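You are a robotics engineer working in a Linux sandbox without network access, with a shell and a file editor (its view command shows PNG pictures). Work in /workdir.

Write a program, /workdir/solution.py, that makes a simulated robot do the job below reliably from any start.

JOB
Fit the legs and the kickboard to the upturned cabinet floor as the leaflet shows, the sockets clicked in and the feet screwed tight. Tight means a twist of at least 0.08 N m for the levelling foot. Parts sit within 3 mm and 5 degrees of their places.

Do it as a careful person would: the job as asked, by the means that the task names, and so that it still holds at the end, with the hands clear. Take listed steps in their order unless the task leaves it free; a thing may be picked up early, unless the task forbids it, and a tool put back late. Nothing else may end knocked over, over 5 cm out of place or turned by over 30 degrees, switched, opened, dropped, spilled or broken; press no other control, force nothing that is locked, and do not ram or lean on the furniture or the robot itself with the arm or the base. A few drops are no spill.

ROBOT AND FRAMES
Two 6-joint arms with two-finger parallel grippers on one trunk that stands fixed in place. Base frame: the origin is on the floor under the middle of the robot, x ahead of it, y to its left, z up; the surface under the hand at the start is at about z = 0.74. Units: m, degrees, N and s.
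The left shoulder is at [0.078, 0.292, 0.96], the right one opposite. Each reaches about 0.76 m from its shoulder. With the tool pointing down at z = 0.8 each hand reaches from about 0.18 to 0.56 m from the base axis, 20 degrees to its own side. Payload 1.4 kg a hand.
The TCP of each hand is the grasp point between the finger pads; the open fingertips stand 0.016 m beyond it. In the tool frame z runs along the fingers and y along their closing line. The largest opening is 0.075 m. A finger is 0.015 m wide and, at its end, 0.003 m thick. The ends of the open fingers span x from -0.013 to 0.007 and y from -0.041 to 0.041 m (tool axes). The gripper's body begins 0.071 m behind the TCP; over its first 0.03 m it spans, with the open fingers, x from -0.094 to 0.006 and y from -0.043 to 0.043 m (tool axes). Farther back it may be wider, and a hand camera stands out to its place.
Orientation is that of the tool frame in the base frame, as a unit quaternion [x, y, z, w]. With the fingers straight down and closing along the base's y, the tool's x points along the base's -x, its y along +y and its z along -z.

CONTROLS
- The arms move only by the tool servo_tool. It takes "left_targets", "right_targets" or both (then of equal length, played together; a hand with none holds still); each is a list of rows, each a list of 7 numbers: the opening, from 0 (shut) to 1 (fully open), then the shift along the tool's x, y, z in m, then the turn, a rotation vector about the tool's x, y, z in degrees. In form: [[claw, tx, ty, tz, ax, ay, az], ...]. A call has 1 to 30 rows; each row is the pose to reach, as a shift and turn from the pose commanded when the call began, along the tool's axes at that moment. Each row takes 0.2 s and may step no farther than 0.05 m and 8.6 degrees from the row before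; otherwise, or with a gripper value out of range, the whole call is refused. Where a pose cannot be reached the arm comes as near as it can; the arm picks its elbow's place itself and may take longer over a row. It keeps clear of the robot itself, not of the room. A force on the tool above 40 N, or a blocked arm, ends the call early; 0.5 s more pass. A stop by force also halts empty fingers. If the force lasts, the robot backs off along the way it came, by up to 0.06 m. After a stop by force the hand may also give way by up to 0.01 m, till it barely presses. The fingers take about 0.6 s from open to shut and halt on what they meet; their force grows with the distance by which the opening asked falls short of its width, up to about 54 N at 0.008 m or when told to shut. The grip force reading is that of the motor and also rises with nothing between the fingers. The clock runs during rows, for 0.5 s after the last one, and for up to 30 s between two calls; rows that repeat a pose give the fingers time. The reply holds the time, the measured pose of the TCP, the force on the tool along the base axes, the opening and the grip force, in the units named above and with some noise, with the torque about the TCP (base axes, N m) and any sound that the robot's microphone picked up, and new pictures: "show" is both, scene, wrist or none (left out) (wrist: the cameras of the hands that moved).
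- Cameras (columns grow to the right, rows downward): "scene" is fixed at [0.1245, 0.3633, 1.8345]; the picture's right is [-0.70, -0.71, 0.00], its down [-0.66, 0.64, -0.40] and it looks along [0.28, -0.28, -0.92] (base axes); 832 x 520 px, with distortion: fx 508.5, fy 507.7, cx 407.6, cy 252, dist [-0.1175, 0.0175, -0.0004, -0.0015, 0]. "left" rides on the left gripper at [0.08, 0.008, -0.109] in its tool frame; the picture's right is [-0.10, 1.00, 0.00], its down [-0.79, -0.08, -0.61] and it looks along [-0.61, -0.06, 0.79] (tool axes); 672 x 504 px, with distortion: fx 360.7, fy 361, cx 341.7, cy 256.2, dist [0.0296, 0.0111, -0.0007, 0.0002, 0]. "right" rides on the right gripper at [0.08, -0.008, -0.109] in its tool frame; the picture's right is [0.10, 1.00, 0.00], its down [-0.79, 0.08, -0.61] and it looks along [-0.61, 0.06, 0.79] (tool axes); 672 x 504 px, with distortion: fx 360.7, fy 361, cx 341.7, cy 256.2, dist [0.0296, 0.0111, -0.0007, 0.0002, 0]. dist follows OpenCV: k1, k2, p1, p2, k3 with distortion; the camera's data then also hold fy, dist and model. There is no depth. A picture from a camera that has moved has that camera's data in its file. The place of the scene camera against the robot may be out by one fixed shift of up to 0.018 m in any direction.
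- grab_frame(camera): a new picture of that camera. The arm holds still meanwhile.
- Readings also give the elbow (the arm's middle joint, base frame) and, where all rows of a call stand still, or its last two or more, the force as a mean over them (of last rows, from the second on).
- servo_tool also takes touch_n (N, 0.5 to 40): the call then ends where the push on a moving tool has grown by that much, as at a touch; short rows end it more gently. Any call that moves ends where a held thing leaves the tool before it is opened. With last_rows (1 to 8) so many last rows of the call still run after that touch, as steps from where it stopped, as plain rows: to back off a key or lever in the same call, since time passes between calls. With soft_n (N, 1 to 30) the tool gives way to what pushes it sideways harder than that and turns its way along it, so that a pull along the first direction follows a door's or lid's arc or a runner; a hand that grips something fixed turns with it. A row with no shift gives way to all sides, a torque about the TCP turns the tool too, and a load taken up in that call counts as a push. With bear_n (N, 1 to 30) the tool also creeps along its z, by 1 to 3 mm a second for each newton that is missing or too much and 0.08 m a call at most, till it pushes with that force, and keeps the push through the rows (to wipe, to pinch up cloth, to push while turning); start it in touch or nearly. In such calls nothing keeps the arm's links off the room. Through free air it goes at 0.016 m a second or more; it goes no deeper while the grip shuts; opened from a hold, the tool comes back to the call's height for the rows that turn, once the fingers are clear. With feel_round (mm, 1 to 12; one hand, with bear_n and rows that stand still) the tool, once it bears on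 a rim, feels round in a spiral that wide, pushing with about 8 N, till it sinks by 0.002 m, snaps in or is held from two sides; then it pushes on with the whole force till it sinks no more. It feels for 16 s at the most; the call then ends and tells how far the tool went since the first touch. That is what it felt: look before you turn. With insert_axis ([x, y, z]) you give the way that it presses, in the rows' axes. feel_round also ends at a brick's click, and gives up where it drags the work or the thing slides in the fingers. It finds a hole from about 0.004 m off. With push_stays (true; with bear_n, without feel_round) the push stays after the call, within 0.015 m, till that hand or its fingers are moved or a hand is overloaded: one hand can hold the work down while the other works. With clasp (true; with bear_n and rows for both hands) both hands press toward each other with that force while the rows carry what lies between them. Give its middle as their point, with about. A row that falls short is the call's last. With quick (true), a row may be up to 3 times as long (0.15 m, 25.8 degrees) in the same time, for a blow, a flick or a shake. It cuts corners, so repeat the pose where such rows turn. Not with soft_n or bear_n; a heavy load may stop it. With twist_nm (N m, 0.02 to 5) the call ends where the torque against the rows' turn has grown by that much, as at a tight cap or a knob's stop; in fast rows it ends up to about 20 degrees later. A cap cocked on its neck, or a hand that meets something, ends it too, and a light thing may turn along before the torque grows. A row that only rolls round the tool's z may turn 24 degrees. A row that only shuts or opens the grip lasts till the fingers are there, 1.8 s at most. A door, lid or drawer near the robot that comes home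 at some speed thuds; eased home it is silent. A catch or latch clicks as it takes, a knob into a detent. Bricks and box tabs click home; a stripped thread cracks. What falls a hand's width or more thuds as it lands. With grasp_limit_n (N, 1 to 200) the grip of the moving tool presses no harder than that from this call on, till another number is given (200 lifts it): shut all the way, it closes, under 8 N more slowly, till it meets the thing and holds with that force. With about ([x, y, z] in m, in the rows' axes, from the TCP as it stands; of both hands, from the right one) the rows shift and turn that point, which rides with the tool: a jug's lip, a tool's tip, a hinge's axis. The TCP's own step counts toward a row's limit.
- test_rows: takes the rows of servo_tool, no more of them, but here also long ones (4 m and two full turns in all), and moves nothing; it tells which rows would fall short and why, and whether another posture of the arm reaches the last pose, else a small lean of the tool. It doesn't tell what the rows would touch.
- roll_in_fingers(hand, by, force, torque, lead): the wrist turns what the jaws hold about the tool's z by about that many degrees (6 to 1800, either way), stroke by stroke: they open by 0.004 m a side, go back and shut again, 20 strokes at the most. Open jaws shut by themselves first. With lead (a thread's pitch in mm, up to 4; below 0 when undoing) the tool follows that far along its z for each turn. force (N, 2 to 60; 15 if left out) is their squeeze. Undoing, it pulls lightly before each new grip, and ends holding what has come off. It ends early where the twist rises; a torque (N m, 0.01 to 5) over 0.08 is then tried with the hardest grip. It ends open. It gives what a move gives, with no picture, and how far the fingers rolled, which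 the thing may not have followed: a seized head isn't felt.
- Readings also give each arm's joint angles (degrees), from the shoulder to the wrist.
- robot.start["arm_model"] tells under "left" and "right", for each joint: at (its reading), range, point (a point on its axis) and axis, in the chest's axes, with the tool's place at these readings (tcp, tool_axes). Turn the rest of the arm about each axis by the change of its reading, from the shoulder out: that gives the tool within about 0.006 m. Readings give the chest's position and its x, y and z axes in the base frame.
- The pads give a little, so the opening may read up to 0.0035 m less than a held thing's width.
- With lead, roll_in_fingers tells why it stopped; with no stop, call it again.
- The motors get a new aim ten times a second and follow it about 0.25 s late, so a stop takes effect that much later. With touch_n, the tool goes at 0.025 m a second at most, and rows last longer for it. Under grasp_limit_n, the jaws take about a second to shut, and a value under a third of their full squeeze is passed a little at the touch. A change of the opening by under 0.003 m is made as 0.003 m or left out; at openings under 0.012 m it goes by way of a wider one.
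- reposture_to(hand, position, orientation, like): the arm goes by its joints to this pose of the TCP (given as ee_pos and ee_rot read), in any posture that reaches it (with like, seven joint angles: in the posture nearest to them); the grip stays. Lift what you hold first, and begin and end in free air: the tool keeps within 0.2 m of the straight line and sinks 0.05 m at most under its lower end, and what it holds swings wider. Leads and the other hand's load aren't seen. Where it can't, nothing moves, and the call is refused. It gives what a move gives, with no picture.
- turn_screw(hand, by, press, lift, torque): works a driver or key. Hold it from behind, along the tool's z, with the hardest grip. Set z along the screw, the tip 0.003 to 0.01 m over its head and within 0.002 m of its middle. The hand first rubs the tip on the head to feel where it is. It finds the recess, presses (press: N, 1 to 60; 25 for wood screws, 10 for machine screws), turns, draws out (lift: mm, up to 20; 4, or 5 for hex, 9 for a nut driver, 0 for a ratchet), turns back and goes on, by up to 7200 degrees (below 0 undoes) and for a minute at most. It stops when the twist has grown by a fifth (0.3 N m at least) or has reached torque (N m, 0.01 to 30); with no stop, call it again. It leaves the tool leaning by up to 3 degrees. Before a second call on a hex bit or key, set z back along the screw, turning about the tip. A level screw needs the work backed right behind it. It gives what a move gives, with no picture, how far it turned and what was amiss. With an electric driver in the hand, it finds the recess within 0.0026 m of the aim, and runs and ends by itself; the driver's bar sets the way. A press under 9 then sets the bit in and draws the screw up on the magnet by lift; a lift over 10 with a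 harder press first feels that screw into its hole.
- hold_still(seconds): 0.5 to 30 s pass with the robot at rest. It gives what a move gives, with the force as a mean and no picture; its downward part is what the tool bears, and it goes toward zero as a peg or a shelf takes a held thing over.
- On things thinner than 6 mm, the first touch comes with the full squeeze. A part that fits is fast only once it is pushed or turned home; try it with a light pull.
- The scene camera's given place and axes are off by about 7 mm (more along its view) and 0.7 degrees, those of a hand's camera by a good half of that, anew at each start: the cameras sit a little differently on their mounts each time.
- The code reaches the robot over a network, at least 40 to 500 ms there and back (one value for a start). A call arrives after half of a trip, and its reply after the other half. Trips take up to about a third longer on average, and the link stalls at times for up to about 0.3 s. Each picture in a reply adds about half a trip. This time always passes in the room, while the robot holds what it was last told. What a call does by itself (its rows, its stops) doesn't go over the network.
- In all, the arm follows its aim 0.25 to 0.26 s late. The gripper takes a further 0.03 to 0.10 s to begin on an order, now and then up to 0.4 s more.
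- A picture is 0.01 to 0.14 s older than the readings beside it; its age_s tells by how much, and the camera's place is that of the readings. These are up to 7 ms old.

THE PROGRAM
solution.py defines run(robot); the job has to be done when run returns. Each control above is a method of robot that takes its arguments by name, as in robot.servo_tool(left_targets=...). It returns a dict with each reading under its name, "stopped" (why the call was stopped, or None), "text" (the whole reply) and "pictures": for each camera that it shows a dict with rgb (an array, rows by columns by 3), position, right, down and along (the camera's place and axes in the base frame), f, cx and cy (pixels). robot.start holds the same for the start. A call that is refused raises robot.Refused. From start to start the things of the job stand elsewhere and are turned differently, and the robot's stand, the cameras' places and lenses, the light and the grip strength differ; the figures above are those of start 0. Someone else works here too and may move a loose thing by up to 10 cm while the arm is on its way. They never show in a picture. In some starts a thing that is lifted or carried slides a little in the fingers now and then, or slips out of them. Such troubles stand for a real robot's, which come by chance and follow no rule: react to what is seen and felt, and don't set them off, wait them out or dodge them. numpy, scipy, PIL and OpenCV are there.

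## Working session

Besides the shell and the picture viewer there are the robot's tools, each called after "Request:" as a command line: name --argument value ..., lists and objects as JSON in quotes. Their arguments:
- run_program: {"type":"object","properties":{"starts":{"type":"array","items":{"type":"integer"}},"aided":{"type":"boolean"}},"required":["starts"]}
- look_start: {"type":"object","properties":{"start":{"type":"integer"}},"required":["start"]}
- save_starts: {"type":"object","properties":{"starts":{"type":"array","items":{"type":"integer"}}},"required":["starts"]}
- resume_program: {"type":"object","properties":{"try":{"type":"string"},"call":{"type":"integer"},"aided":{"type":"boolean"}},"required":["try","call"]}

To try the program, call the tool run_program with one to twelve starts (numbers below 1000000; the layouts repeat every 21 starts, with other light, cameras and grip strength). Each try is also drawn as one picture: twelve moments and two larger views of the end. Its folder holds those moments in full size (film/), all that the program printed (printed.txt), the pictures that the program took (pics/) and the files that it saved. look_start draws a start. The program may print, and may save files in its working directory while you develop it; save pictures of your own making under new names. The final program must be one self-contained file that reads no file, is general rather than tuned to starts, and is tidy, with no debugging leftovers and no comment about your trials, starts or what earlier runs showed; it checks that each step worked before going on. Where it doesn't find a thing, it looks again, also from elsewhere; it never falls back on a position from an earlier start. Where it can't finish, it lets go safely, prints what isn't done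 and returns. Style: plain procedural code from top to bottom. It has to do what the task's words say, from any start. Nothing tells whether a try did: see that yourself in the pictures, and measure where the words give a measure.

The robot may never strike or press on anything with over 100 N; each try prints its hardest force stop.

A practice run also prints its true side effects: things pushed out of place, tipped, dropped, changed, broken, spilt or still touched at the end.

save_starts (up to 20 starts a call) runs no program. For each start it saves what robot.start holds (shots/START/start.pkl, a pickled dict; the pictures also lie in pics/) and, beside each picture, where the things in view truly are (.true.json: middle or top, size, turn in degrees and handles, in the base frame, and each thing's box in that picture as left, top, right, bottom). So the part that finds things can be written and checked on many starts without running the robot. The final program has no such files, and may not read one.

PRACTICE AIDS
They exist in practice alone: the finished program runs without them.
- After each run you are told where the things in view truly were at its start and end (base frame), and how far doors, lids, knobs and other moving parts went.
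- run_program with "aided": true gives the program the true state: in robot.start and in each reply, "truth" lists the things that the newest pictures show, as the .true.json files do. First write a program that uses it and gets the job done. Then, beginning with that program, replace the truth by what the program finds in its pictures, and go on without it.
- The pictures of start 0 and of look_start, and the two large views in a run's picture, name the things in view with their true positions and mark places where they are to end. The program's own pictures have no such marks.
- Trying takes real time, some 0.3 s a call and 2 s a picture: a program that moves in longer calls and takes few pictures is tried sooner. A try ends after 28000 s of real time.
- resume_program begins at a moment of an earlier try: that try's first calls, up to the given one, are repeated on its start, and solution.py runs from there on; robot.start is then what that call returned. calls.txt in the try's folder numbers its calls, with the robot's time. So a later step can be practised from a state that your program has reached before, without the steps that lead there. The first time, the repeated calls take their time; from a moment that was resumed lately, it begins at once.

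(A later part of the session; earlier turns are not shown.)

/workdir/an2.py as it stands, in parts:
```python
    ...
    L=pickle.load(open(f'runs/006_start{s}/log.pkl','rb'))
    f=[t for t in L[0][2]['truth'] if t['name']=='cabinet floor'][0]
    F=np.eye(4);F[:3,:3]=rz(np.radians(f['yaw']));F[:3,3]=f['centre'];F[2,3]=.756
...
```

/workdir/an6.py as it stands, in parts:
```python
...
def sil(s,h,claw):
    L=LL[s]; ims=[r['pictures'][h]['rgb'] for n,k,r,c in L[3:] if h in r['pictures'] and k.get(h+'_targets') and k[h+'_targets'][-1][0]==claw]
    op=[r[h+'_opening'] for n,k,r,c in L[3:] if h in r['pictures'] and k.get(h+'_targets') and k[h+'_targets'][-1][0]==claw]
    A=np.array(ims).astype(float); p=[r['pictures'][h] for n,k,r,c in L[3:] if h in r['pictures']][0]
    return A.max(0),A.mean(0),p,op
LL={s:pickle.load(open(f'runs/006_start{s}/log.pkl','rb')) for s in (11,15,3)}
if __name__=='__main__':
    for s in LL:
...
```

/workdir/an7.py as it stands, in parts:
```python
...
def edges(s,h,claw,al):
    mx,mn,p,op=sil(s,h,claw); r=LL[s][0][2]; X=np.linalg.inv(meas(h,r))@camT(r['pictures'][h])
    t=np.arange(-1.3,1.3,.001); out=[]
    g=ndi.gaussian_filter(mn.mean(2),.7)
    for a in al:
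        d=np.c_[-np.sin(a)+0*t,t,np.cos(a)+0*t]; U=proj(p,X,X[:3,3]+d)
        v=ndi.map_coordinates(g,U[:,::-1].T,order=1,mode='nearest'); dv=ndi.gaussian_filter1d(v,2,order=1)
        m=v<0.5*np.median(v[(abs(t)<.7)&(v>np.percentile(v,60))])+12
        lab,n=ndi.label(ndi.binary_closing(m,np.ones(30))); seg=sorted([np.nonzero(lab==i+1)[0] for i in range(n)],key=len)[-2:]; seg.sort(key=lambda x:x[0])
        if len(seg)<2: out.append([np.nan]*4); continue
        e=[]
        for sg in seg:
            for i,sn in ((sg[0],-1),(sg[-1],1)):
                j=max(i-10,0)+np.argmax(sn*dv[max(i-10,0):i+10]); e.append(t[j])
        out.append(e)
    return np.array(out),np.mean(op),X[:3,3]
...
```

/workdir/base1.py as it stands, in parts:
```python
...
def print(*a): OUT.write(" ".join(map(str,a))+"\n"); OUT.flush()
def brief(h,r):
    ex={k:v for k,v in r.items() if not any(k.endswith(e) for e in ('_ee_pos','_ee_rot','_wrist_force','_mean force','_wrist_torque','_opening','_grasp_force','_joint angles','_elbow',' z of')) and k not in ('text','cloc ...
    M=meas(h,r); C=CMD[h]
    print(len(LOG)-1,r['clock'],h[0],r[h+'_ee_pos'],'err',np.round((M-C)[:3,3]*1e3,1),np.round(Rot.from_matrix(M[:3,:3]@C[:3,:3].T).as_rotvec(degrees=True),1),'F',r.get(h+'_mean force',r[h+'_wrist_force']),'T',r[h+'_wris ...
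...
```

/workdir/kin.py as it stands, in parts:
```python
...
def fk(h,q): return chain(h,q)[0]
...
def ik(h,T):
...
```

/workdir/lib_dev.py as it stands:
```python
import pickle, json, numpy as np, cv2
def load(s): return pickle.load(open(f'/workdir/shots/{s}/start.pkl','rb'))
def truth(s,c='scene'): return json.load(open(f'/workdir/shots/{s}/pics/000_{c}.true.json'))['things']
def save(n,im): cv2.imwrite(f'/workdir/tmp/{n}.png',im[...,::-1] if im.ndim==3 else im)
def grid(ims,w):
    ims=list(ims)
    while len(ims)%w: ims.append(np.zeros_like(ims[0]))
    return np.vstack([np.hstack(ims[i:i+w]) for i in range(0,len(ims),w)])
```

```bash
mkdir -p /workdir/src; cd /workdir/src; cat > p00_head.py <<'E'
"""Fit sockets, legs, clips, feet and kickboard to the upturned cabinet floor.

The hand cameras measure everything against edge models of the parts. The floor's holes and
edges also calibrate the arms, whose readings are some millimetres and degrees off.
"""
import cv2
import numpy as np
from scipy import ndimage
from scipy.spatial import ConvexHull
from scipy.spatial.transform import Rotation

MM = 0.001
DEG = np.pi / 180
TABLE = 0.74
HANDS = ("left", "right")
SIDE = {"left": 1.0, "right": -1.0}
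UP = np.array([0.0, 0.0, 1.0])


# ---------------------------------------------------------------- frames

def rot_x(a):
    c, s = np.cos(a), np.sin(a)
    return np.array([[1, 0, 0], [0, c, -s], [0, s, c]])


def rot_y(a):
    c, s = np.cos(a), np.sin(a)
    return np.array([[c, 0, s], [0, 1, 0], [-s, 0, c]])


def rot_z(a):
    c, s = np.cos(a), np.sin(a)
    return np.array([[c, -s, 0], [s, c, 0], [0, 0, 1]])


def frame(turn=None, place=(0, 0, 0)):
    pose = np.eye(4)
    if turn is not None:
        pose[:3, :3] = turn
    pose[:3, 3] = place
    return pose


def inverse(pose):
    return frame(pose[:3, :3].T, -pose[:3, :3].T @ pose[:3, 3])


def apply(pose, points):
    return np.asarray(points) @ pose[:3, :3].T + pose[:3, 3]


def shifted(pose, by):
    return frame(pose[:3, :3], pose[:3, 3] + by)


def turn_of(vector):
    return cv2.Rodrigues(np.asarray(vector, float))[0]


def vector_of(turn):
    return Rotation.from_matrix(turn).as_rotvec()


def moved(pose, step):
    """The pose shifted and turned about its own origin, along the base axes."""
    return frame(turn_of(step[3:]) @ pose[:3, :3], pose[:3, 3] + step[:3])


def step_between(old, new):
    return np.r_[new[:3, 3] - old[:3, 3], vector_of(new[:3, :3] @ old[:3, :3].T)]


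def yaw_of(pose):
    return np.arctan2(pose[1, 0] - pose[0, 1], pose[0, 0] + pose[1, 1])


def tilt_of(pose):
    return np.arccos(np.clip(pose[2, 2], -1, 1))


def wrap(angle, period=2 * np.pi):
    return (angle + period / 2) % period - period / 2


def unit(vector):
    return vector / (np.linalg.norm(vector, axis=-1, keepdims=True) + 1e-12)


def spread(millimetres, degrees):
    """Standard deviations of a pose step."""
    return np.r_[np.ones(3) * millimetres * MM, np.ones(3) * degrees * DEG]


E
cat > p20_vision.py <<'E'
# ---------------------------------------------------------------- edge fitting

# Nominal colours, as parts of the floor's white; a pair of them gives the channel of an edge.
COLOURS = np.array([[0.78, 0.67, 0.48], [0.18, 0.18, 0.19], [0.5, 0.52, 0.55], [1.0, 1.0, 1.0],
                    [0.52, 0.64, 0.54], [0.85, 0.62, 0.42], [0.03, 0.03, 0.03], [0.3, 0.26, 0.2],
                    [0.2, 0.2, 0.2], [0.6, 0.5, 0.35]])


def edge_channels():
    """Per pair (inside, outside) the mix of colours that rises outward, or zeros."""
    table = np.zeros((len(COLOURS), len(COLOURS), 3))
    for a, b in ((BLACK, TOP), (BLACK, WHITE), (BLACK, GREEN), (BLACK, WOOD), (BLACK, GREY),
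                 (BLACK, RIM), (GREY, WHITE), (GREEN, WHITE), (VOID, BLACK), (HOLE, WHITE),
                 (HOLE, WOOD), (TOP, WHITE), (RIM, WHITE), (WOOD, WHITE), (HAND, WHITE),
                 (HAND, TOP), (HAND, GREEN), (HAND, WOOD), (HAND, RIM)):
        table[a, b] = unit(COLOURS[b] - COLOURS[a])
    for a in (GREY, GREEN):
        for b in (TOP, WOOD, RIM):
            table[a, b] = (1.6, 0.0, -1.5) if a == GREY else (2.0, -1.7, 0.0)
    table[GREY, GREEN] = (-1.0, 2.0, -1.0)
    return table - table.transpose(1, 0, 2)


CHANNELS = edge_channels()


def make_view(picture, pose, white):
    return {"rgb": picture["rgb"].astype(np.float32) / np.float32(white), "pose": pose,
            "f": np.array([picture["f"], picture.get("fy", picture["f"])]),
            "centre": np.array([picture["cx"], picture["cy"]]),
            "dist": np.array(picture.get("dist", np.zeros(5)), float), "own": []}


def to_pixels(view, xy):
    k1, k2, p1, p2, k3 = view["dist"]
    x, y = xy[..., 0], xy[..., 1]
    r = np.minimum(x * x + y * y, 2.0)
    gain = 1 + r * (k1 + r * (k2 + r * k3))
    bent = np.stack([x * gain + 2 * p1 * x * y + p2 * (r + 2 * x * x),
                     y * gain + 2 * p2 * x * y + p1 * (r + 2 * y * y)], -1)
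    return bent * view["f"] + view["centre"]


def project(view, points):
    local = apply(inverse(view["pose"]), points)
    return to_pixels(view, local[..., :2] / np.maximum(local[..., 2:], 1e-3))


def to_rays(view, pixels):
    lens = np.array([[view["f"][0], 0, view["centre"][0]], [0, view["f"][1], view["centre"][1]],
                     [0, 0, 1]])
    xy = cv2.undistortPoints(np.array(pixels, float).reshape(-1, 1, 2), lens, view["dist"])[:, 0]
    return np.c_[xy, np.ones(len(xy))] @ view["pose"][:3, :3].T


def on_level(view, pixels, height):
    rays = to_rays(view, pixels)
    eye = view["pose"][:3, 3]
    return eye + rays * (height - eye[2]) / np.minimum(rays[:, 2:], -1e-3)


def inside_picture(view, pixels, margin):
    rows, columns = view["rgb"].shape[:2]
    return ((pixels > margin) & (pixels < np.array([columns, rows]) - 1 - margin)).all(-1)


def cast(view, things, xy):
    """Material, depth and index of the thing that each ray meets first."""
    rays = np.c_[xy, np.ones(len(xy))]
    depth = np.full(len(rays), np.inf)
    material = np.full(len(rays), TOP)
    owner = np.full(len(rays), -1)
    ways = unit(rays)
    for index, thing in enumerate(things):
        pose = inverse(view["pose"]) @ thing["pose"]
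        for piece in SHAPES[thing["kind"]]:
            middle = apply(pose, piece["middle"])
            along = ways @ middle
            near = np.nonzero((middle @ middle - along ** 2 < piece["radius"] ** 2)
                              & (along > -piece["radius"]))[0]
            if not len(near):
                continue
            normals = piece["planes"][:, :3] @ pose[:3, :3].T
            slope = rays[near] @ normals.T
            slope[np.abs(slope) < 1e-12] = 1e-12
            reach = (normals @ pose[:3, 3] - piece["planes"][:, 3]) / slope
            enter = np.where(slope < 0, reach, -np.inf).max(1)
            leave = np.where(slope > 0, reach, np.inf).min(1)
            hit = (enter < leave) & (enter > 0) & (enter < depth[near])
            depth[near[hit]], material[near[hit]] = enter[hit], piece["material"]
            owner[near[hit]] = index
    return material, depth, owner


def outline(view, things, spacing):
    """Points on the outlines of the things' pieces (camera frame), and outward normals."""
    points, normals = [np.zeros((0, 3))], [np.zeros((0, 2))]
    for thing in things:
        pose = inverse(view["pose"]) @ thing["pose"]
        eye = inverse(pose)[:3, 3]
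        for piece in SHAPES[thing["kind"]]:
            if not piece["traced"]:
                continue
            facing = piece["faces"][:, :3] @ eye + piece["faces"][:, 3] > 0
            rim = facing[piece["between"][:, 0]] != facing[piece["between"][:, 1]]
            ends = apply(pose, piece["edges"][rim])
            ends = ends[ends[:, :, 2].max(1) > 0.03]
            if not len(ends):
                continue
            length = np.linalg.norm(ends[:, 1] - ends[:, 0], axis=1)
            total = np.r_[0, np.cumsum(length)]
            middle = apply(pose, piece["middle"])
            gap = spacing * np.linalg.norm(middle) / view["f"][0] * piece["sparse"]
            marks = np.arange(gap / 2, total[-1], gap)
            which = np.searchsorted(total, marks) - 1
            way = ends[which, 1] - ends[which, 0]
            spot = ends[which, 0] + way * ((marks - total[which]) / length[which])[:, None]
            plane = np.cross(spot, way)
            plane *= -np.sign(plane @ middle)[:, None]
            ahead = spot[:, 2] > 0.03
            points.append(spot[ahead])
            normals.append(unit(plane[ahead, :2]))
    return np.vstack(points), np.vstack(normals)


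def visible_edges(view, things, others, reach, spacing=3.0):
    """Outline points that show a colour step: base frame place, normal and channel of each."""
    points, normals = outline(view, things, spacing)
    xy = points[:, :2] / points[:, 2:]
    keep = (np.abs(xy) < 1.3).all(1) & inside_picture(view, to_pixels(view, xy), reach + 3)
    points, normals, xy = points[keep], normals[keep], xy[keep]
    scene = things + others + view["own"]
    offsets = np.array([-1.0, 1.5, 3.0, -3.0 - reach, 3.0 + reach]) / view["f"][0]
    probes = (xy[None] + offsets[:, None, None] * normals[None]).reshape(-1, 2)
    material, depth, owner = (a.reshape(5, -1) for a in cast(view, scene, probes))
    channel = CHANNELS[material[0], material[1]]
    keep = (owner[0] >= 0) & (owner[0] < len(things)) & channel.any(1)
    keep &= (material[1] == material[2]) & (depth[0] > points[:, 2] - 0.02)
    keep &= (depth[1] > points[:, 2] - 0.004) | (owner[1] == owner[0])
    keep &= ~((material == HAND) & (material[0] != HAND)).any(0)
    return apply(view["pose"], points[keep]), normals[keep], channel[keep]


def find_steps(view, points, normals, channel, reach):
    """How far along its normal each edge lies in the picture (pixels), and its strength."""
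    ticks = np.arange(-reach - 3, reach + 3.01, 0.5)
    across = normals[:, ::-1] * (1, -1)
    line = project(view, points)[:, None] + ticks[None, :, None] * normals[:, None]
    profile = 0
    for side in (-1.0, 0.0, 1.0):
        spots = (line + side * across[:, None]).astype(np.float32)
        profile = profile + cv2.remap(view["rgb"], spots[..., 0], spots[..., 1], cv2.INTER_LINEAR,
                                      borderMode=cv2.BORDER_REPLICATE) / 3
    slope = ndimage.gaussian_filter1d((profile * channel[:, None]).sum(2), 1.6, order=1) * 2
    peak = (slope[:, 6:-6] >= slope[:, 5:-7]) & (slope[:, 6:-6] > slope[:, 7:-5])
    score = slope[:, 6:-6] * peak * np.exp(-0.5 * (ticks[6:-6] / reach) ** 2)
    best = score.argmax(1) + 6
    rows = np.arange(len(best))
    before, at, after = slope[rows, best - 1], slope[rows, best], slope[rows, best + 1]
    fine = np.clip((after - before) / np.maximum(2 * (2 * at - before - after), 1e-9), -1, 1)
    return ticks[best] + 0.5 * fine, np.where(score.max(1) > 0, at, 0.0)


def edge_rows(view, points, normals, origin):
    """Pixels along each normal per shift and turn of the points about the origin."""
    local = apply(inverse(view["pose"]), points)
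    xy = local[:, :2] / local[:, 2:]
    pull = np.c_[normals, -(normals * xy).sum(1)] * view["f"][0] / local[:, 2:]
    pull = pull @ view["pose"][:3, :3].T
    return np.c_[pull, np.cross(points - origin, pull)]


def fit_edges(views, things, others, slack, reaches=(10, 5, 3, 2), centre=None, spacing=3.0):
    """Move the things as one until their outlines lie on the pictures' edges.

    slack gives the deviations allowed from centre (left out: the first thing's pose). The result
    holds the first thing's pose, the information on it, and the share of edges that agree.
    """
    pose = things[0]["pose"]
    centre = pose if centre is None else centre
    prior = np.diag(1 / np.asarray(slack) ** 2)
    result = {"pose": pose, "info": np.zeros((6, 6)), "share": 0.0, "count": 0}
    for reach in reaches:
        change = pose @ inverse(things[0]["pose"])
        placed = [{"kind": t["kind"], "pose": change @ t["pose"]} for t in things]
        terms = []
        for view in views:
            points, normals, channel = visible_edges(view, placed, others, reach, spacing)
            if len(points):
                miss, strength = find_steps(view, points, normals, channel, reach)
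                terms.append(np.c_[edge_rows(view, points, normals, pose[:3, 3]), miss,
                                   np.clip(strength / 0.012 - 0.3, 0, 1)])
        if sum(map(len, terms)) < 8:
            return dict(result, share=0.0, count=0)
        terms = np.vstack(terms)
        rows, miss, clear = terms[:, :6], terms[:, 6], terms[:, 7]
        back, step = step_between(pose, centre), np.zeros(6)
        for width in np.geomspace(reach, max(0.12 * reach, 0.35), 6):
            weight = clear / (1 + ((miss - rows @ step) / width) ** 2) ** 2
            info = (rows.T * weight) @ rows / max(0.7, 0.15 * reach) ** 2
            pull = rows.T @ (weight * miss) / max(0.7, 0.15 * reach) ** 2
            step = np.linalg.solve(info + prior, pull + prior @ back)
        pose = moved(pose, step)
        agree = (np.abs(miss - rows @ step) < 0.9) & (clear > 0.3)
        result = {"pose": pose, "info": info, "share": agree.mean(), "count": int(agree.sum())}
    return result


E
cat > p10_shapes.py <<'E'
# ---------------------------------------------------------------- shapes (in mm, z up from the base)

TOP, BLACK, GREY, WHITE, GREEN, WOOD, VOID, HOLE, HAND, RIM = range(10)


def solid(points, material, traced=True, sparse=1.0):
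    """A convex piece with its faces and edges."""
    points = np.asarray(points, float) * MM
    hull = ConvexHull(points)
    edges, between = [], []
    for face, (corners, neighbours) in enumerate(zip(hull.simplices, hull.neighbors)):
        for k, other in enumerate(neighbours):
            if face < other and hull.equations[face, :3] @ hull.equations[other, :3] < 1 - 1e-9:
                edges.append(points[np.delete(corners, k)])
                between.append((face, other))
    middle = points.mean(0)
    return {"points": points[hull.vertices], "faces": hull.equations, "edges": np.array(edges),
            "between": np.array(between), "planes": np.unique(hull.equations.round(8), axis=0),
            "middle": middle, "radius": np.linalg.norm(points - middle, axis=1).max(),
            "material": material, "traced": traced, "sparse": sparse}


def circle(radius, sides=32, x=0.0, y=0.0):
    angles = np.arange(sides) * 2 * np.pi / sides
    return np.c_[x + radius * np.cos(angles), y + radius * np.sin(angles)]


def rounded(half, radius, steps):
    """A square with rounded corners; with two steps they are cut off."""
    angles = np.linspace(0, np.pi / 2, steps)
    corner = half - radius + radius * np.c_[np.cos(angles), np.sin(angles)]
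    return np.vstack([corner * (sx, sy) for sx in (-1, 1) for sy in (-1, 1)])


def layers(*pairs):
    return np.vstack([np.c_[shape, np.full(len(shape), z)] for shape, z in pairs])


def prism(shape, low, high):
    return layers((shape, low), (shape, high))


def box(xs, ys, zs):
    return [(x, y, z) for x in xs for y in ys for z in zs]


def socket_shape(peg=4.3, low=10.0, plate=6.0, corner=6.0, boss=22.0, bevel=0.7, tip=1.0):
    pieces = [solid(layers((rounded(29 - bevel, corner - bevel, 5), low),
                           (rounded(29, corner, 5), low + bevel),
                           (rounded(29, corner, 5), low + plate - bevel),
                           (rounded(29 - bevel, corner - bevel, 5), low + plate)), BLACK),
              solid(layers((circle(boss), low + plate - 1), (circle(boss), 38 - bevel),
                           (circle(boss - bevel), 38)), BLACK)]
    for x, y in PEGS:
        pieces.append(solid(layers((circle(peg - tip, 12, x, y), 0), (circle(peg, 12, x, y), 1.5),
                                   (circle(peg, 12, x, y), low + 1)), BLACK))
    return pieces


def leg_shape(half=12.5, cut=3.0, spigot=20.0, bore=11.5, bevel=0.7, tip=0.5):
    return [solid(layers((rounded(half - tip, cut, 2), 0), (rounded(half, cut, 2), tip),
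                         (rounded(half, cut, 2), spigot + 1)), BLACK),
            solid(layers((circle(16), spigot), (circle(16), 95 - bevel), (circle(16 - bevel), 95)),
                  BLACK),
            solid(prism(circle(bore), 95, 95.05), VOID)]


def foot_shape(stem=9.7, neck=30.0, collar=17.0, knob=48.0, rim=26.5, bevel=1.5, tip=2.0):
    return [solid(layers((circle(stem - tip, 24), 0), (circle(stem, 24), tip),
                         (circle(stem, 24), neck + 1)), BLACK),
            solid(prism(circle(collar), neck, knob + 1), BLACK),
            solid(layers((circle(rim - bevel), knob), (circle(rim), knob + bevel),
                         (circle(rim), 64 - bevel), (circle(rim - bevel), 64)), BLACK)]


def clip_shape(inner=16.5, outer=20.0, gap=42.0, neck=4.5, head=10.0, back=36.0, end=39.0):
    angles = (np.linspace(gap, 360 - gap, 15) - 90) * DEG
    ways = np.c_[np.cos(angles), np.sin(angles)]
    pieces = [solid(prism(np.vstack([ways[i:i + 2] * inner, ways[i:i + 2] * outer]), 0, 16), GREY)
              for i in range(14)]
    return pieces + [solid(box((-neck, neck), (inner + 1, back + 1), (0, 16)), GREY),
                     solid(box((-head, head), (back, end), (0, 16)), GREY)]


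def floor_shape():
    return [solid(box((-170, 170), (-120, 120), (-0.05, 0)), WHITE, sparse=2.0),
            solid(box((-169.9, 169.9), (-119.9, 119.9), (-16, -0.05)), RIM, traced=False),
            solid(prism(np.array([(-11.5, 72), (11.5, 72), (0, 89.5)]), 0, 0.05), HOLE)]


def board_shape(inner=5.5, outer=14.5, low=12.0, high=44.0, thick=8.0, proud=17.0):
    pieces = [solid(box((-170, 170), (-thick, thick), (0, 115)), GREEN, sparse=2.0)]
    for x in (-115, 115):
        for side in (-1, 1):
            pieces.append(solid(box((x + side * inner, x + side * outer), (-proud, -thick),
                                    (low, high)), BLACK))
    return pieces


def finger_shape(side, near=6.0, end=16.0, far0=-4.0, far1=-18.0, far2=-42.0, knee=0.0,
                 thick0=1.5, thick1=4.5, thick2=14.0, mid=-28.0, thick3=22.0, lean=1.0):
    def section(z, far, inner, outer):
        return [(x, side * y, z) for x in (near, far) for y in (inner, outer)]
    levels = [section(end, far0, 0, thick0), section(knee, far1, 0, thick1),
              section(mid, far2, lean, thick2), section(-58, -70, 2, thick3),
              section(-72, -94, 2, thick3 + 1)]
    return [solid(a + b, HAND, traced=i < 2) for i, (a, b) in enumerate(zip(levels, levels[1:]))]


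PEGS = [(x, y) for x in (-20, 20) for y in (-20, 20)]
SHAPES = {
    "socket": socket_shape(), "leg": leg_shape(), "foot": foot_shape(), "clip": clip_shape(),
    "floor": floor_shape(), "board": board_shape(),
    "holes": [solid(prism(circle(4.7, 16, x, y), 0, 0.05), HOLE, sparse=0.7) for x, y in PEGS],
    "finger+": finger_shape(1), "finger-": finger_shape(-1),
    "palm": [solid(box((-94, 7), (-60, 60), (-100, -62)), HAND, traced=False)],
}


def hand_things(tool, opening):
    return [{"kind": "finger+", "pose": tool @ frame(place=(0, opening / 2, 0))},
            {"kind": "finger-", "pose": tool @ frame(place=(0, -opening / 2, 0))},
            {"kind": "palm", "pose": tool}]


E
cd ..; cat > dev.py <<'E'
import glob as _g, pickle, json, sys
from lib_dev import *
for _f in sorted(_g.glob('/workdir/src/p*.py')): exec(compile(open(_f).read(),_f,'exec'))
np.set_printoptions(suppress=True,linewidth=200,precision=2)
def rep_cam(p):
    U,_,V=np.linalg.svd(np.array([p['right'],p['down'],p['along']]).T); return frame(U@V,p['position'])
def rep_tool(r,h): return frame(Rotation.from_quat(r[h+'_ee_rot']).as_matrix(),r[h+'_ee_pos'])
def draw(view,things,others=(),scale=3,crop=True,size=None,gamma=.7):
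    pts,n,c=visible_edges(view,list(things),list(others),2,1.5); U=project(view,pts)
    im=(255*np.clip(view['rgb']*.85,0,1)**gamma).astype(np.uint8)
    if crop:
        m=project(view,apply(things[0]['pose'],np.vstack([p['points'] for p in SHAPES[things[0]['kind']]]))); lo,hi=m.min(0),m.max(0); c=(lo+hi)/2; half=min(max(hi-lo)/2+12,330); scale=(size or 380)/2/half; o=c-half; sz=(size or 380,)*2
    else: o=np.zeros(2); sz=(int(im.shape[1]*scale),int(im.shape[0]*scale))
    im=cv2.warpAffine(im,np.array([[scale,0,-o[0]*scale],[0,scale,-o[1]*scale]]),sz,flags=cv2.INTER_CUBIC)
    for u in (U-o)*scale: cv2.circle(im,(int(u[0]*16),int(u[1]*16)),10,(255,0,0),-1,cv2.LINE_AA,4)
    return im
E
cat > sh1.py <<'E'
from dev import *
import dev, inspect
import kin
CAL={'left':([1.09,0.21,0.13,-0.35,2.48,-1.47],[-1.04,.69,-1.7,-.07,-.51,.93]),'right':([-0.2,-0.39,1.11,-0.7,-0.21,-0.27],[2.97,-1.93,2.29,.01,.21,1.21])}
L=pickle.load(open('runs/008_start15/log.pkl','rb'))
def view_of(i,L=L,cal=True):
    r=L[i][2]; h,p=list(r['pictures'].items())[0]; M=rep_tool(r,h); T=M
    if cal: o,m=CAL[h]; T=kin.fk(h,kin.ik(h,M)+o)@frame(turn_of(np.array(m[3:])*DEG),np.array(m[:3])*MM)
    v=make_view(p,T@inverse(M)@rep_cam(p),(190,185,180)); v['own']=hand_things(T,r[h+'_opening']); return v
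def tthings(s):
    out=[]
    for t in truth(s):
        k={'cabinet leg':'leg','leg socket':'socket','levelling foot':'foot','plinth clip':'clip','cabinet floor':'floor','green kickboard':'board'}[t['name']]
        T=frame(rot_z(t['yaw']*DEG),[*t['centre'][:2],t['foot_top_z'][0]])
        if k=='floor': T[2,3]=.756
        if k=='board': T=T@frame(place=(0,.0045,0))
        if k=='clip': T=T@frame(place=(0,-.0115,0))
        out.append({'kind':k,'pose':T,'tilt':t['tilt']})
    return out
def nearest(th,kind,xy): return min([t for t in th if t['kind']==kind],key=lambda t:np.linalg.norm(t['pose'][:2,3]-xy))
def shapefit(kind,fn,obs,names,iters=4,slack=np.r_[.02,.02,.02,.5*DEG,.5*DEG,.3]):
    par={k:v.default for k,v in inspect.signature(fn).parameters.items() if k in names}
    for it in range(iters):
        SHAPES[kind]=fn(**par); A=[];b=[]
        for o in obs:
            v,t,oth=o[:3]; f=fit_edges([v],[t],oth,slack,(8,4,3,2) if it==0 else (3,2),centre=o[3] if len(o)>3 else None); t['pose']=f['pose']; t['f']=f
        n=len(par); H=np.eye(n)/1.5**2; g=np.zeros(n)
        for o in obs:
            v,t,oth=o[:3]; SHAPES[kind]=fn(**par)
            pts,nr,ch=visible_edges(v,[t],oth,3,1.5); miss,st=find_steps(v,pts,nr,ch,3); J=edge_rows(v,pts,nr,t['pose'][:3,3]); U=project(v,pts); cols=[]
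            from scipy.spatial import cKDTree
            for k in par:
                SHAPES[kind]=fn(**{**par,k:par[k]+.3}); p2,n2,_=visible_edges(v,[t],oth,3,.5); U2=project(v,p2)
                d,j=cKDTree(np.c_[U2,n2*4]).query(np.c_[U,nr*4]); cols.append(np.where(d<2.5,((U2[j]-U)*n2[j]).sum(1),0)/.3)
            S=np.array(cols).T; w=np.clip(st/.012-.3,0,1)/(1+(miss/.6)**2)**2
            Hpp=(J.T*w)@J+np.diag(1/slack**2); Hps=(J.T*w)@S
            H+=(S.T*w)@S-Hps.T@np.linalg.solve(Hpp,Hps); g+=S.T@(w*miss)-Hps.T@np.linalg.solve(Hpp,J.T@(w*miss))
        d=np.linalg.solve(H,g)*1.0
        for k,x in zip(par,d): par[k]=max(par[k]+x,.05) if par[k]>0 else par[k]+x
    SHAPES[kind]=fn(**par)
    print(kind,{k:'%.2f(%.2f)'%(v,s) for (k,v),s in zip(par.items(),np.sqrt(np.diag(np.linalg.inv(H))))},['%.2f'%o[1]['f']['share'] for o in obs])
    return [draw(o[0],[o[1]],o[2]) for o in obs]
if __name__=='__main__':
    th=tthings(15); ims=[]
    def ob(i,kind,xy,L=L,th=th,cal=True):
        t=nearest(th,kind,xy); v=view_of(i,L,cal); c=dict(t); oth=[x for x in th if x is not t]
        best=max((fit_edges([v],[dict(c,pose=shifted(c['pose'],[dx,dy,0]))],oth,np.r_[.02,.02,.01,.02,.02,.1],(14,8,4,2)) for dx,dy in ([(0,0)] if cal else [(a,b) for a in (-.01,0,.01) for b in (-.01,0,.01)])),key=lambda f:f['count'])
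        c['pose']=best['pose']; return [v,c,oth,t['pose']]
    ims+=shapefit('socket',socket_shape,[ob(22,'socket',[.398,.263]),ob(23,'socket',[.398,.263]),ob(24,'socket',[.398,.263]),ob(25,'socket',[.31,.275])],['peg','low','plate','corner','boss','bevel','tip'],8)
    ims+=shapefit('leg',leg_shape,[ob(i,'leg',[.49,.21]) for i in (26,27,28)],['half','cut','spigot','bore','bevel','tip'],8)
    ims+=shapefit('foot',foot_shape,[ob(38,'foot',[.627,-.398]),ob(40,'foot',[.345,-.465]),ob(41,'foot',[.345,-.465])],['stem','neck','collar','knob','rim','bevel','tip'],8)
    save('a',grid([i[::-1,::-1] for i in ims],5))
E
time python3 sh1.py
```

```text
socket {'peg': '4.91(0.11)', 'low': '8.51(0.27)', 'plate': '7.13(0.32)', 'corner': '6.71(0.30)', 'boss': '23.04(0.08)', 'bevel': '1.05(0.17)', 'tip': '0.72(0.18)'} ['0.84', '0.67', '0.61', '0.79']
leg {'half': '13.04(0.07)', 'cut': '4.18(0.21)', 'spigot': '19.73(0.41)', 'bore': '12.68(0.16)', 'bevel': '0.58(0.21)', 'tip': '0.05(0.27)'} ['0.89', '0.94', '0.81']
foot {'stem': '10.52(0.10)', 'neck': '30.55(0.30)', 'collar': '16.90(0.14)', 'knob': '48.81(0.37)', 'rim': '27.29(0.22)', 'bevel': '1.59(0.23)', 'tip': '2.95(0.54)'} ['0.96', '0.91', '0.95']
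real	0m9.604s
user	0m18.148s
sys	0m0.685s
```

View /workdir/tmp/a.png

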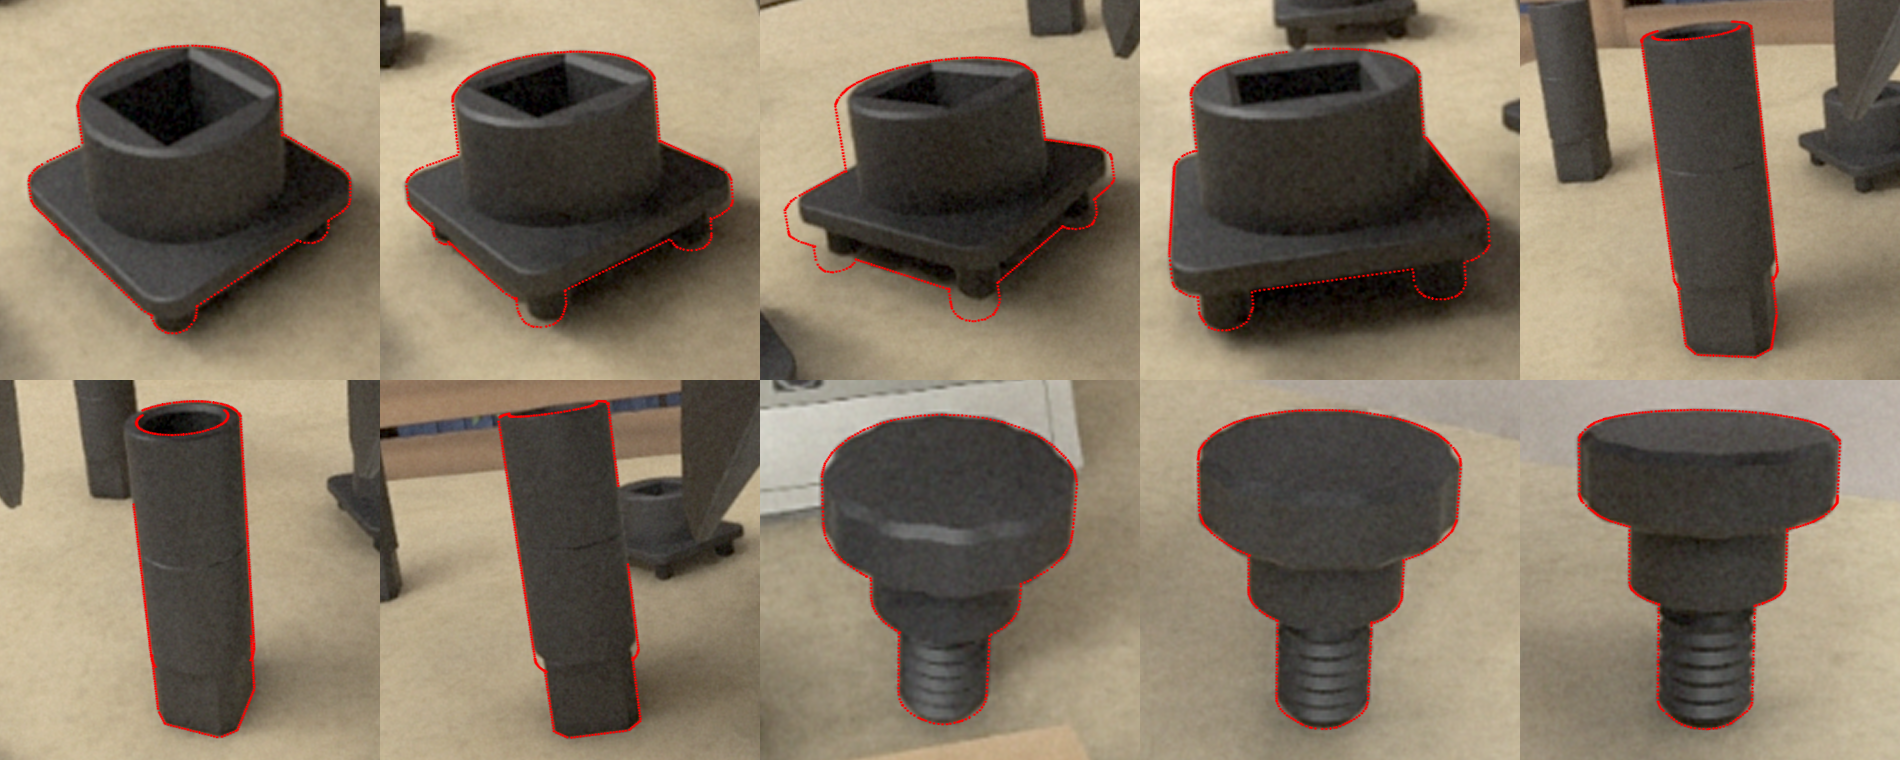

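```bash
cd /workdir && ls -la . src runs && cat kin.py
```

```text
.:
total 100
drwxr-xr-x  8 agent agent 4096 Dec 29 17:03 .
drwxr-xr-x 22 root  root  4096 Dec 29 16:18 ..
-rw-r--r--  1 agent agent 2195 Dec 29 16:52 an1.py
-rw-r--r--  1 agent agent 2230 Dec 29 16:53 an2.py
-rw-r--r--  1 agent agent 1433 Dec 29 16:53 an3.py
-rw-r--r--  1 agent agent 1903 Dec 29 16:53 an4.py
-rw-r--r--  1 agent agent  938 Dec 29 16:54 an5.py
-rw-r--r--  1 agent agent 1036 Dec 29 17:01 an6.py
-rw-r--r--  1 agent agent 1424 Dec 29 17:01 an7.py
-rw-r--r--  1 agent agent 2099 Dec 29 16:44 base0.py
-rw-r--r--  1 agent agent 4885 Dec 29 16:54 base1.py
-rw-r--r--  1 agent agent 1192 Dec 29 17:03 dev.py
-rw-r--r--  1 agent agent 1906 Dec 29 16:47 kin.py
-rw-r--r--  1 agent agent  471 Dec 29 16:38 lib_dev.py
drwxr-xr-x  2 agent agent 4096 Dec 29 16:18 pics
drwxr-xr-x 10 agent agent 4096 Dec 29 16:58 runs
-rw-r--r--  1 agent agent 3827 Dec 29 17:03 sh1.py
drwxr-xr-x 42 agent agent 4096 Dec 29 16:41 shots
-rw-r--r--  1 agent agent 7127 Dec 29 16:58 solution.py
drwxr-xr-x  2 agent agent 4096 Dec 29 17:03 src
drwxr-xr-x  3 agent agent 4096 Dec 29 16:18 start0
drwxr-xr-x  2 agent agent 4096 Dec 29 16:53 tmp

runs:
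total 40
drwxr-xr-x 10 agent agent 4096 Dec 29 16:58 .
drwxr-xr-x  8 agent agent 4096 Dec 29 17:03 ..
drwxr-xr-x  3 agent agent 4096 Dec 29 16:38 002_start1
drwxr-xr-x  4 agent agent 4096 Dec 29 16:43 004_start0
drwxr-xr-x  4 agent agent 4096 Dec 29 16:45 005_start0
drwxr-xr-x  4 agent agent 4096 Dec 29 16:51 006_start11
drwxr-xr-x  4 agent agent 4096 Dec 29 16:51 006_start15
drwxr-xr-x  4 agent agent 4096 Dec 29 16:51 006_start3
drwxr-xr-x  4 agent agent 4096 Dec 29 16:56 007_start11
drwxr-xr-x  4 agent agent 4096 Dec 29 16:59 008_start15

src:
total 32
drwxr-xr-x 2 agent agent  4096 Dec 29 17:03 .
drwxr-xr-x 8 agent agent  4096 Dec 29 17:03 ..
-rw-r--r-- 1 agent agent  2277 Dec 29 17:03 p00_head.py
-rw-r--r-- 1 agent agent  5974 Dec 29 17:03 p10_shapes.py
-rw-r--r-- 1 agent agent 10254 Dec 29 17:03 p20_vision.py
import numpy as np
from scipy.spatial.transform import Rotation as Rot
LO=np.array([-148,-88,2,-88,2,-118.]); HI=np.array([173,118,175,88,178,118.])
def rx(a): c,s=np.cos(a),np.sin(a); return np.array([[1,0,0],[0,c,-s],[0,s,c]])
def ry(a): c,s=np.cos(a),np.sin(a); return np.array([[c,0,s],[0,1,0],[-s,0,c]])
def rz(a): c,s=np.cos(a),np.sin(a); return np.array([[c,-s,0],[s,c,0],[0,0,1]])
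def q6(r,h): return np.array(r[h+'_joint angles'])[[0,1,3,4,5,6]]
def chain(h,q):
    sg=1 if h=='left' else -1
    a=np.radians(q); P=[];A=[]
    p=np.array([0.06,0.3*sg,0.9599]); R=rz(-sg*a[0]); P.append(p);A.append(np.array([0,0,-sg*1.]))
    p=p+R@[0.02,0,0]; P.append(p);A.append(R[:,1]); R=R@ry(a[1])
    p=p+R@[0,0,0.264]; P.append(p);A.append(R[:,1]); R=R@ry(a[2]-np.pi/2)
    p=p+R@[0.245,0,0.06]; P.append(p);A.append(R[:,1]); R=R@ry(a[3])
    p=p+R@[0.074,0,0]; P.append(p);A.append(sg*R[:,2]); R=R@rz(sg*(a[4]-np.pi/2))
    P.append(p);A.append(-sg*R[:,0]); R=R@rx(-sg*a[5])
    T=np.eye(4); T[:3,3]=p+R@[0.1663,0,-0.044]; T[:3,:3]=R@ry(np.pi/2)
    return T,np.array(P),np.array(A)
def fk(h,q): return chain(h,q)[0]
def jac(h,q):
    T,P,A=chain(h,q); return np.vstack([np.cross(A,T[:3,3]-P).T,A.T])
def ik(h,T):
    sg=1 if h=='left' else -1
    R=T[:3,:3]; W=T[:3,3]-0.1663*R[:,2]-0.044*R[:,0]-[0.06,0.3*sg,0.9599]
    az=np.arctan2(W[1],W[0]); Rl=rz(-az)@R; z=Rl[:,2]
    ph=np.arctan2(-z[2],z[0]); 
    if ph<-np.pi/2: ph+=2*np.pi
    yw=np.arcsin(np.clip(z[1],-1,1))
    M=(ry(ph)@rz(yw)).T@Rl@ry(-np.pi/2); ro=np.arctan2(M[2,1],M[1,1])
    x=np.hypot(W[0],W[1])-0.02-0.074*np.cos(ph); y=W[2]+0.074*np.sin(ph)
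    l1,l2=0.264,np.hypot(0.245,0.06); c=(x*x+y*y-l1*l1-l2*l2)/(2*l1*l2)
    if abs(c)>1: return None
    e=np.arccos(c); sh=np.arctan2(x,y)-np.arctan2(l2*np.sin(e),l1+l2*np.cos(e))
    el=e+np.arctan2(0.06,0.245)
    return np.degrees([-sg*az,sh,el,ph-sh-el+np.pi/2,np.pi/2+sg*yw,-sg*ro])
```

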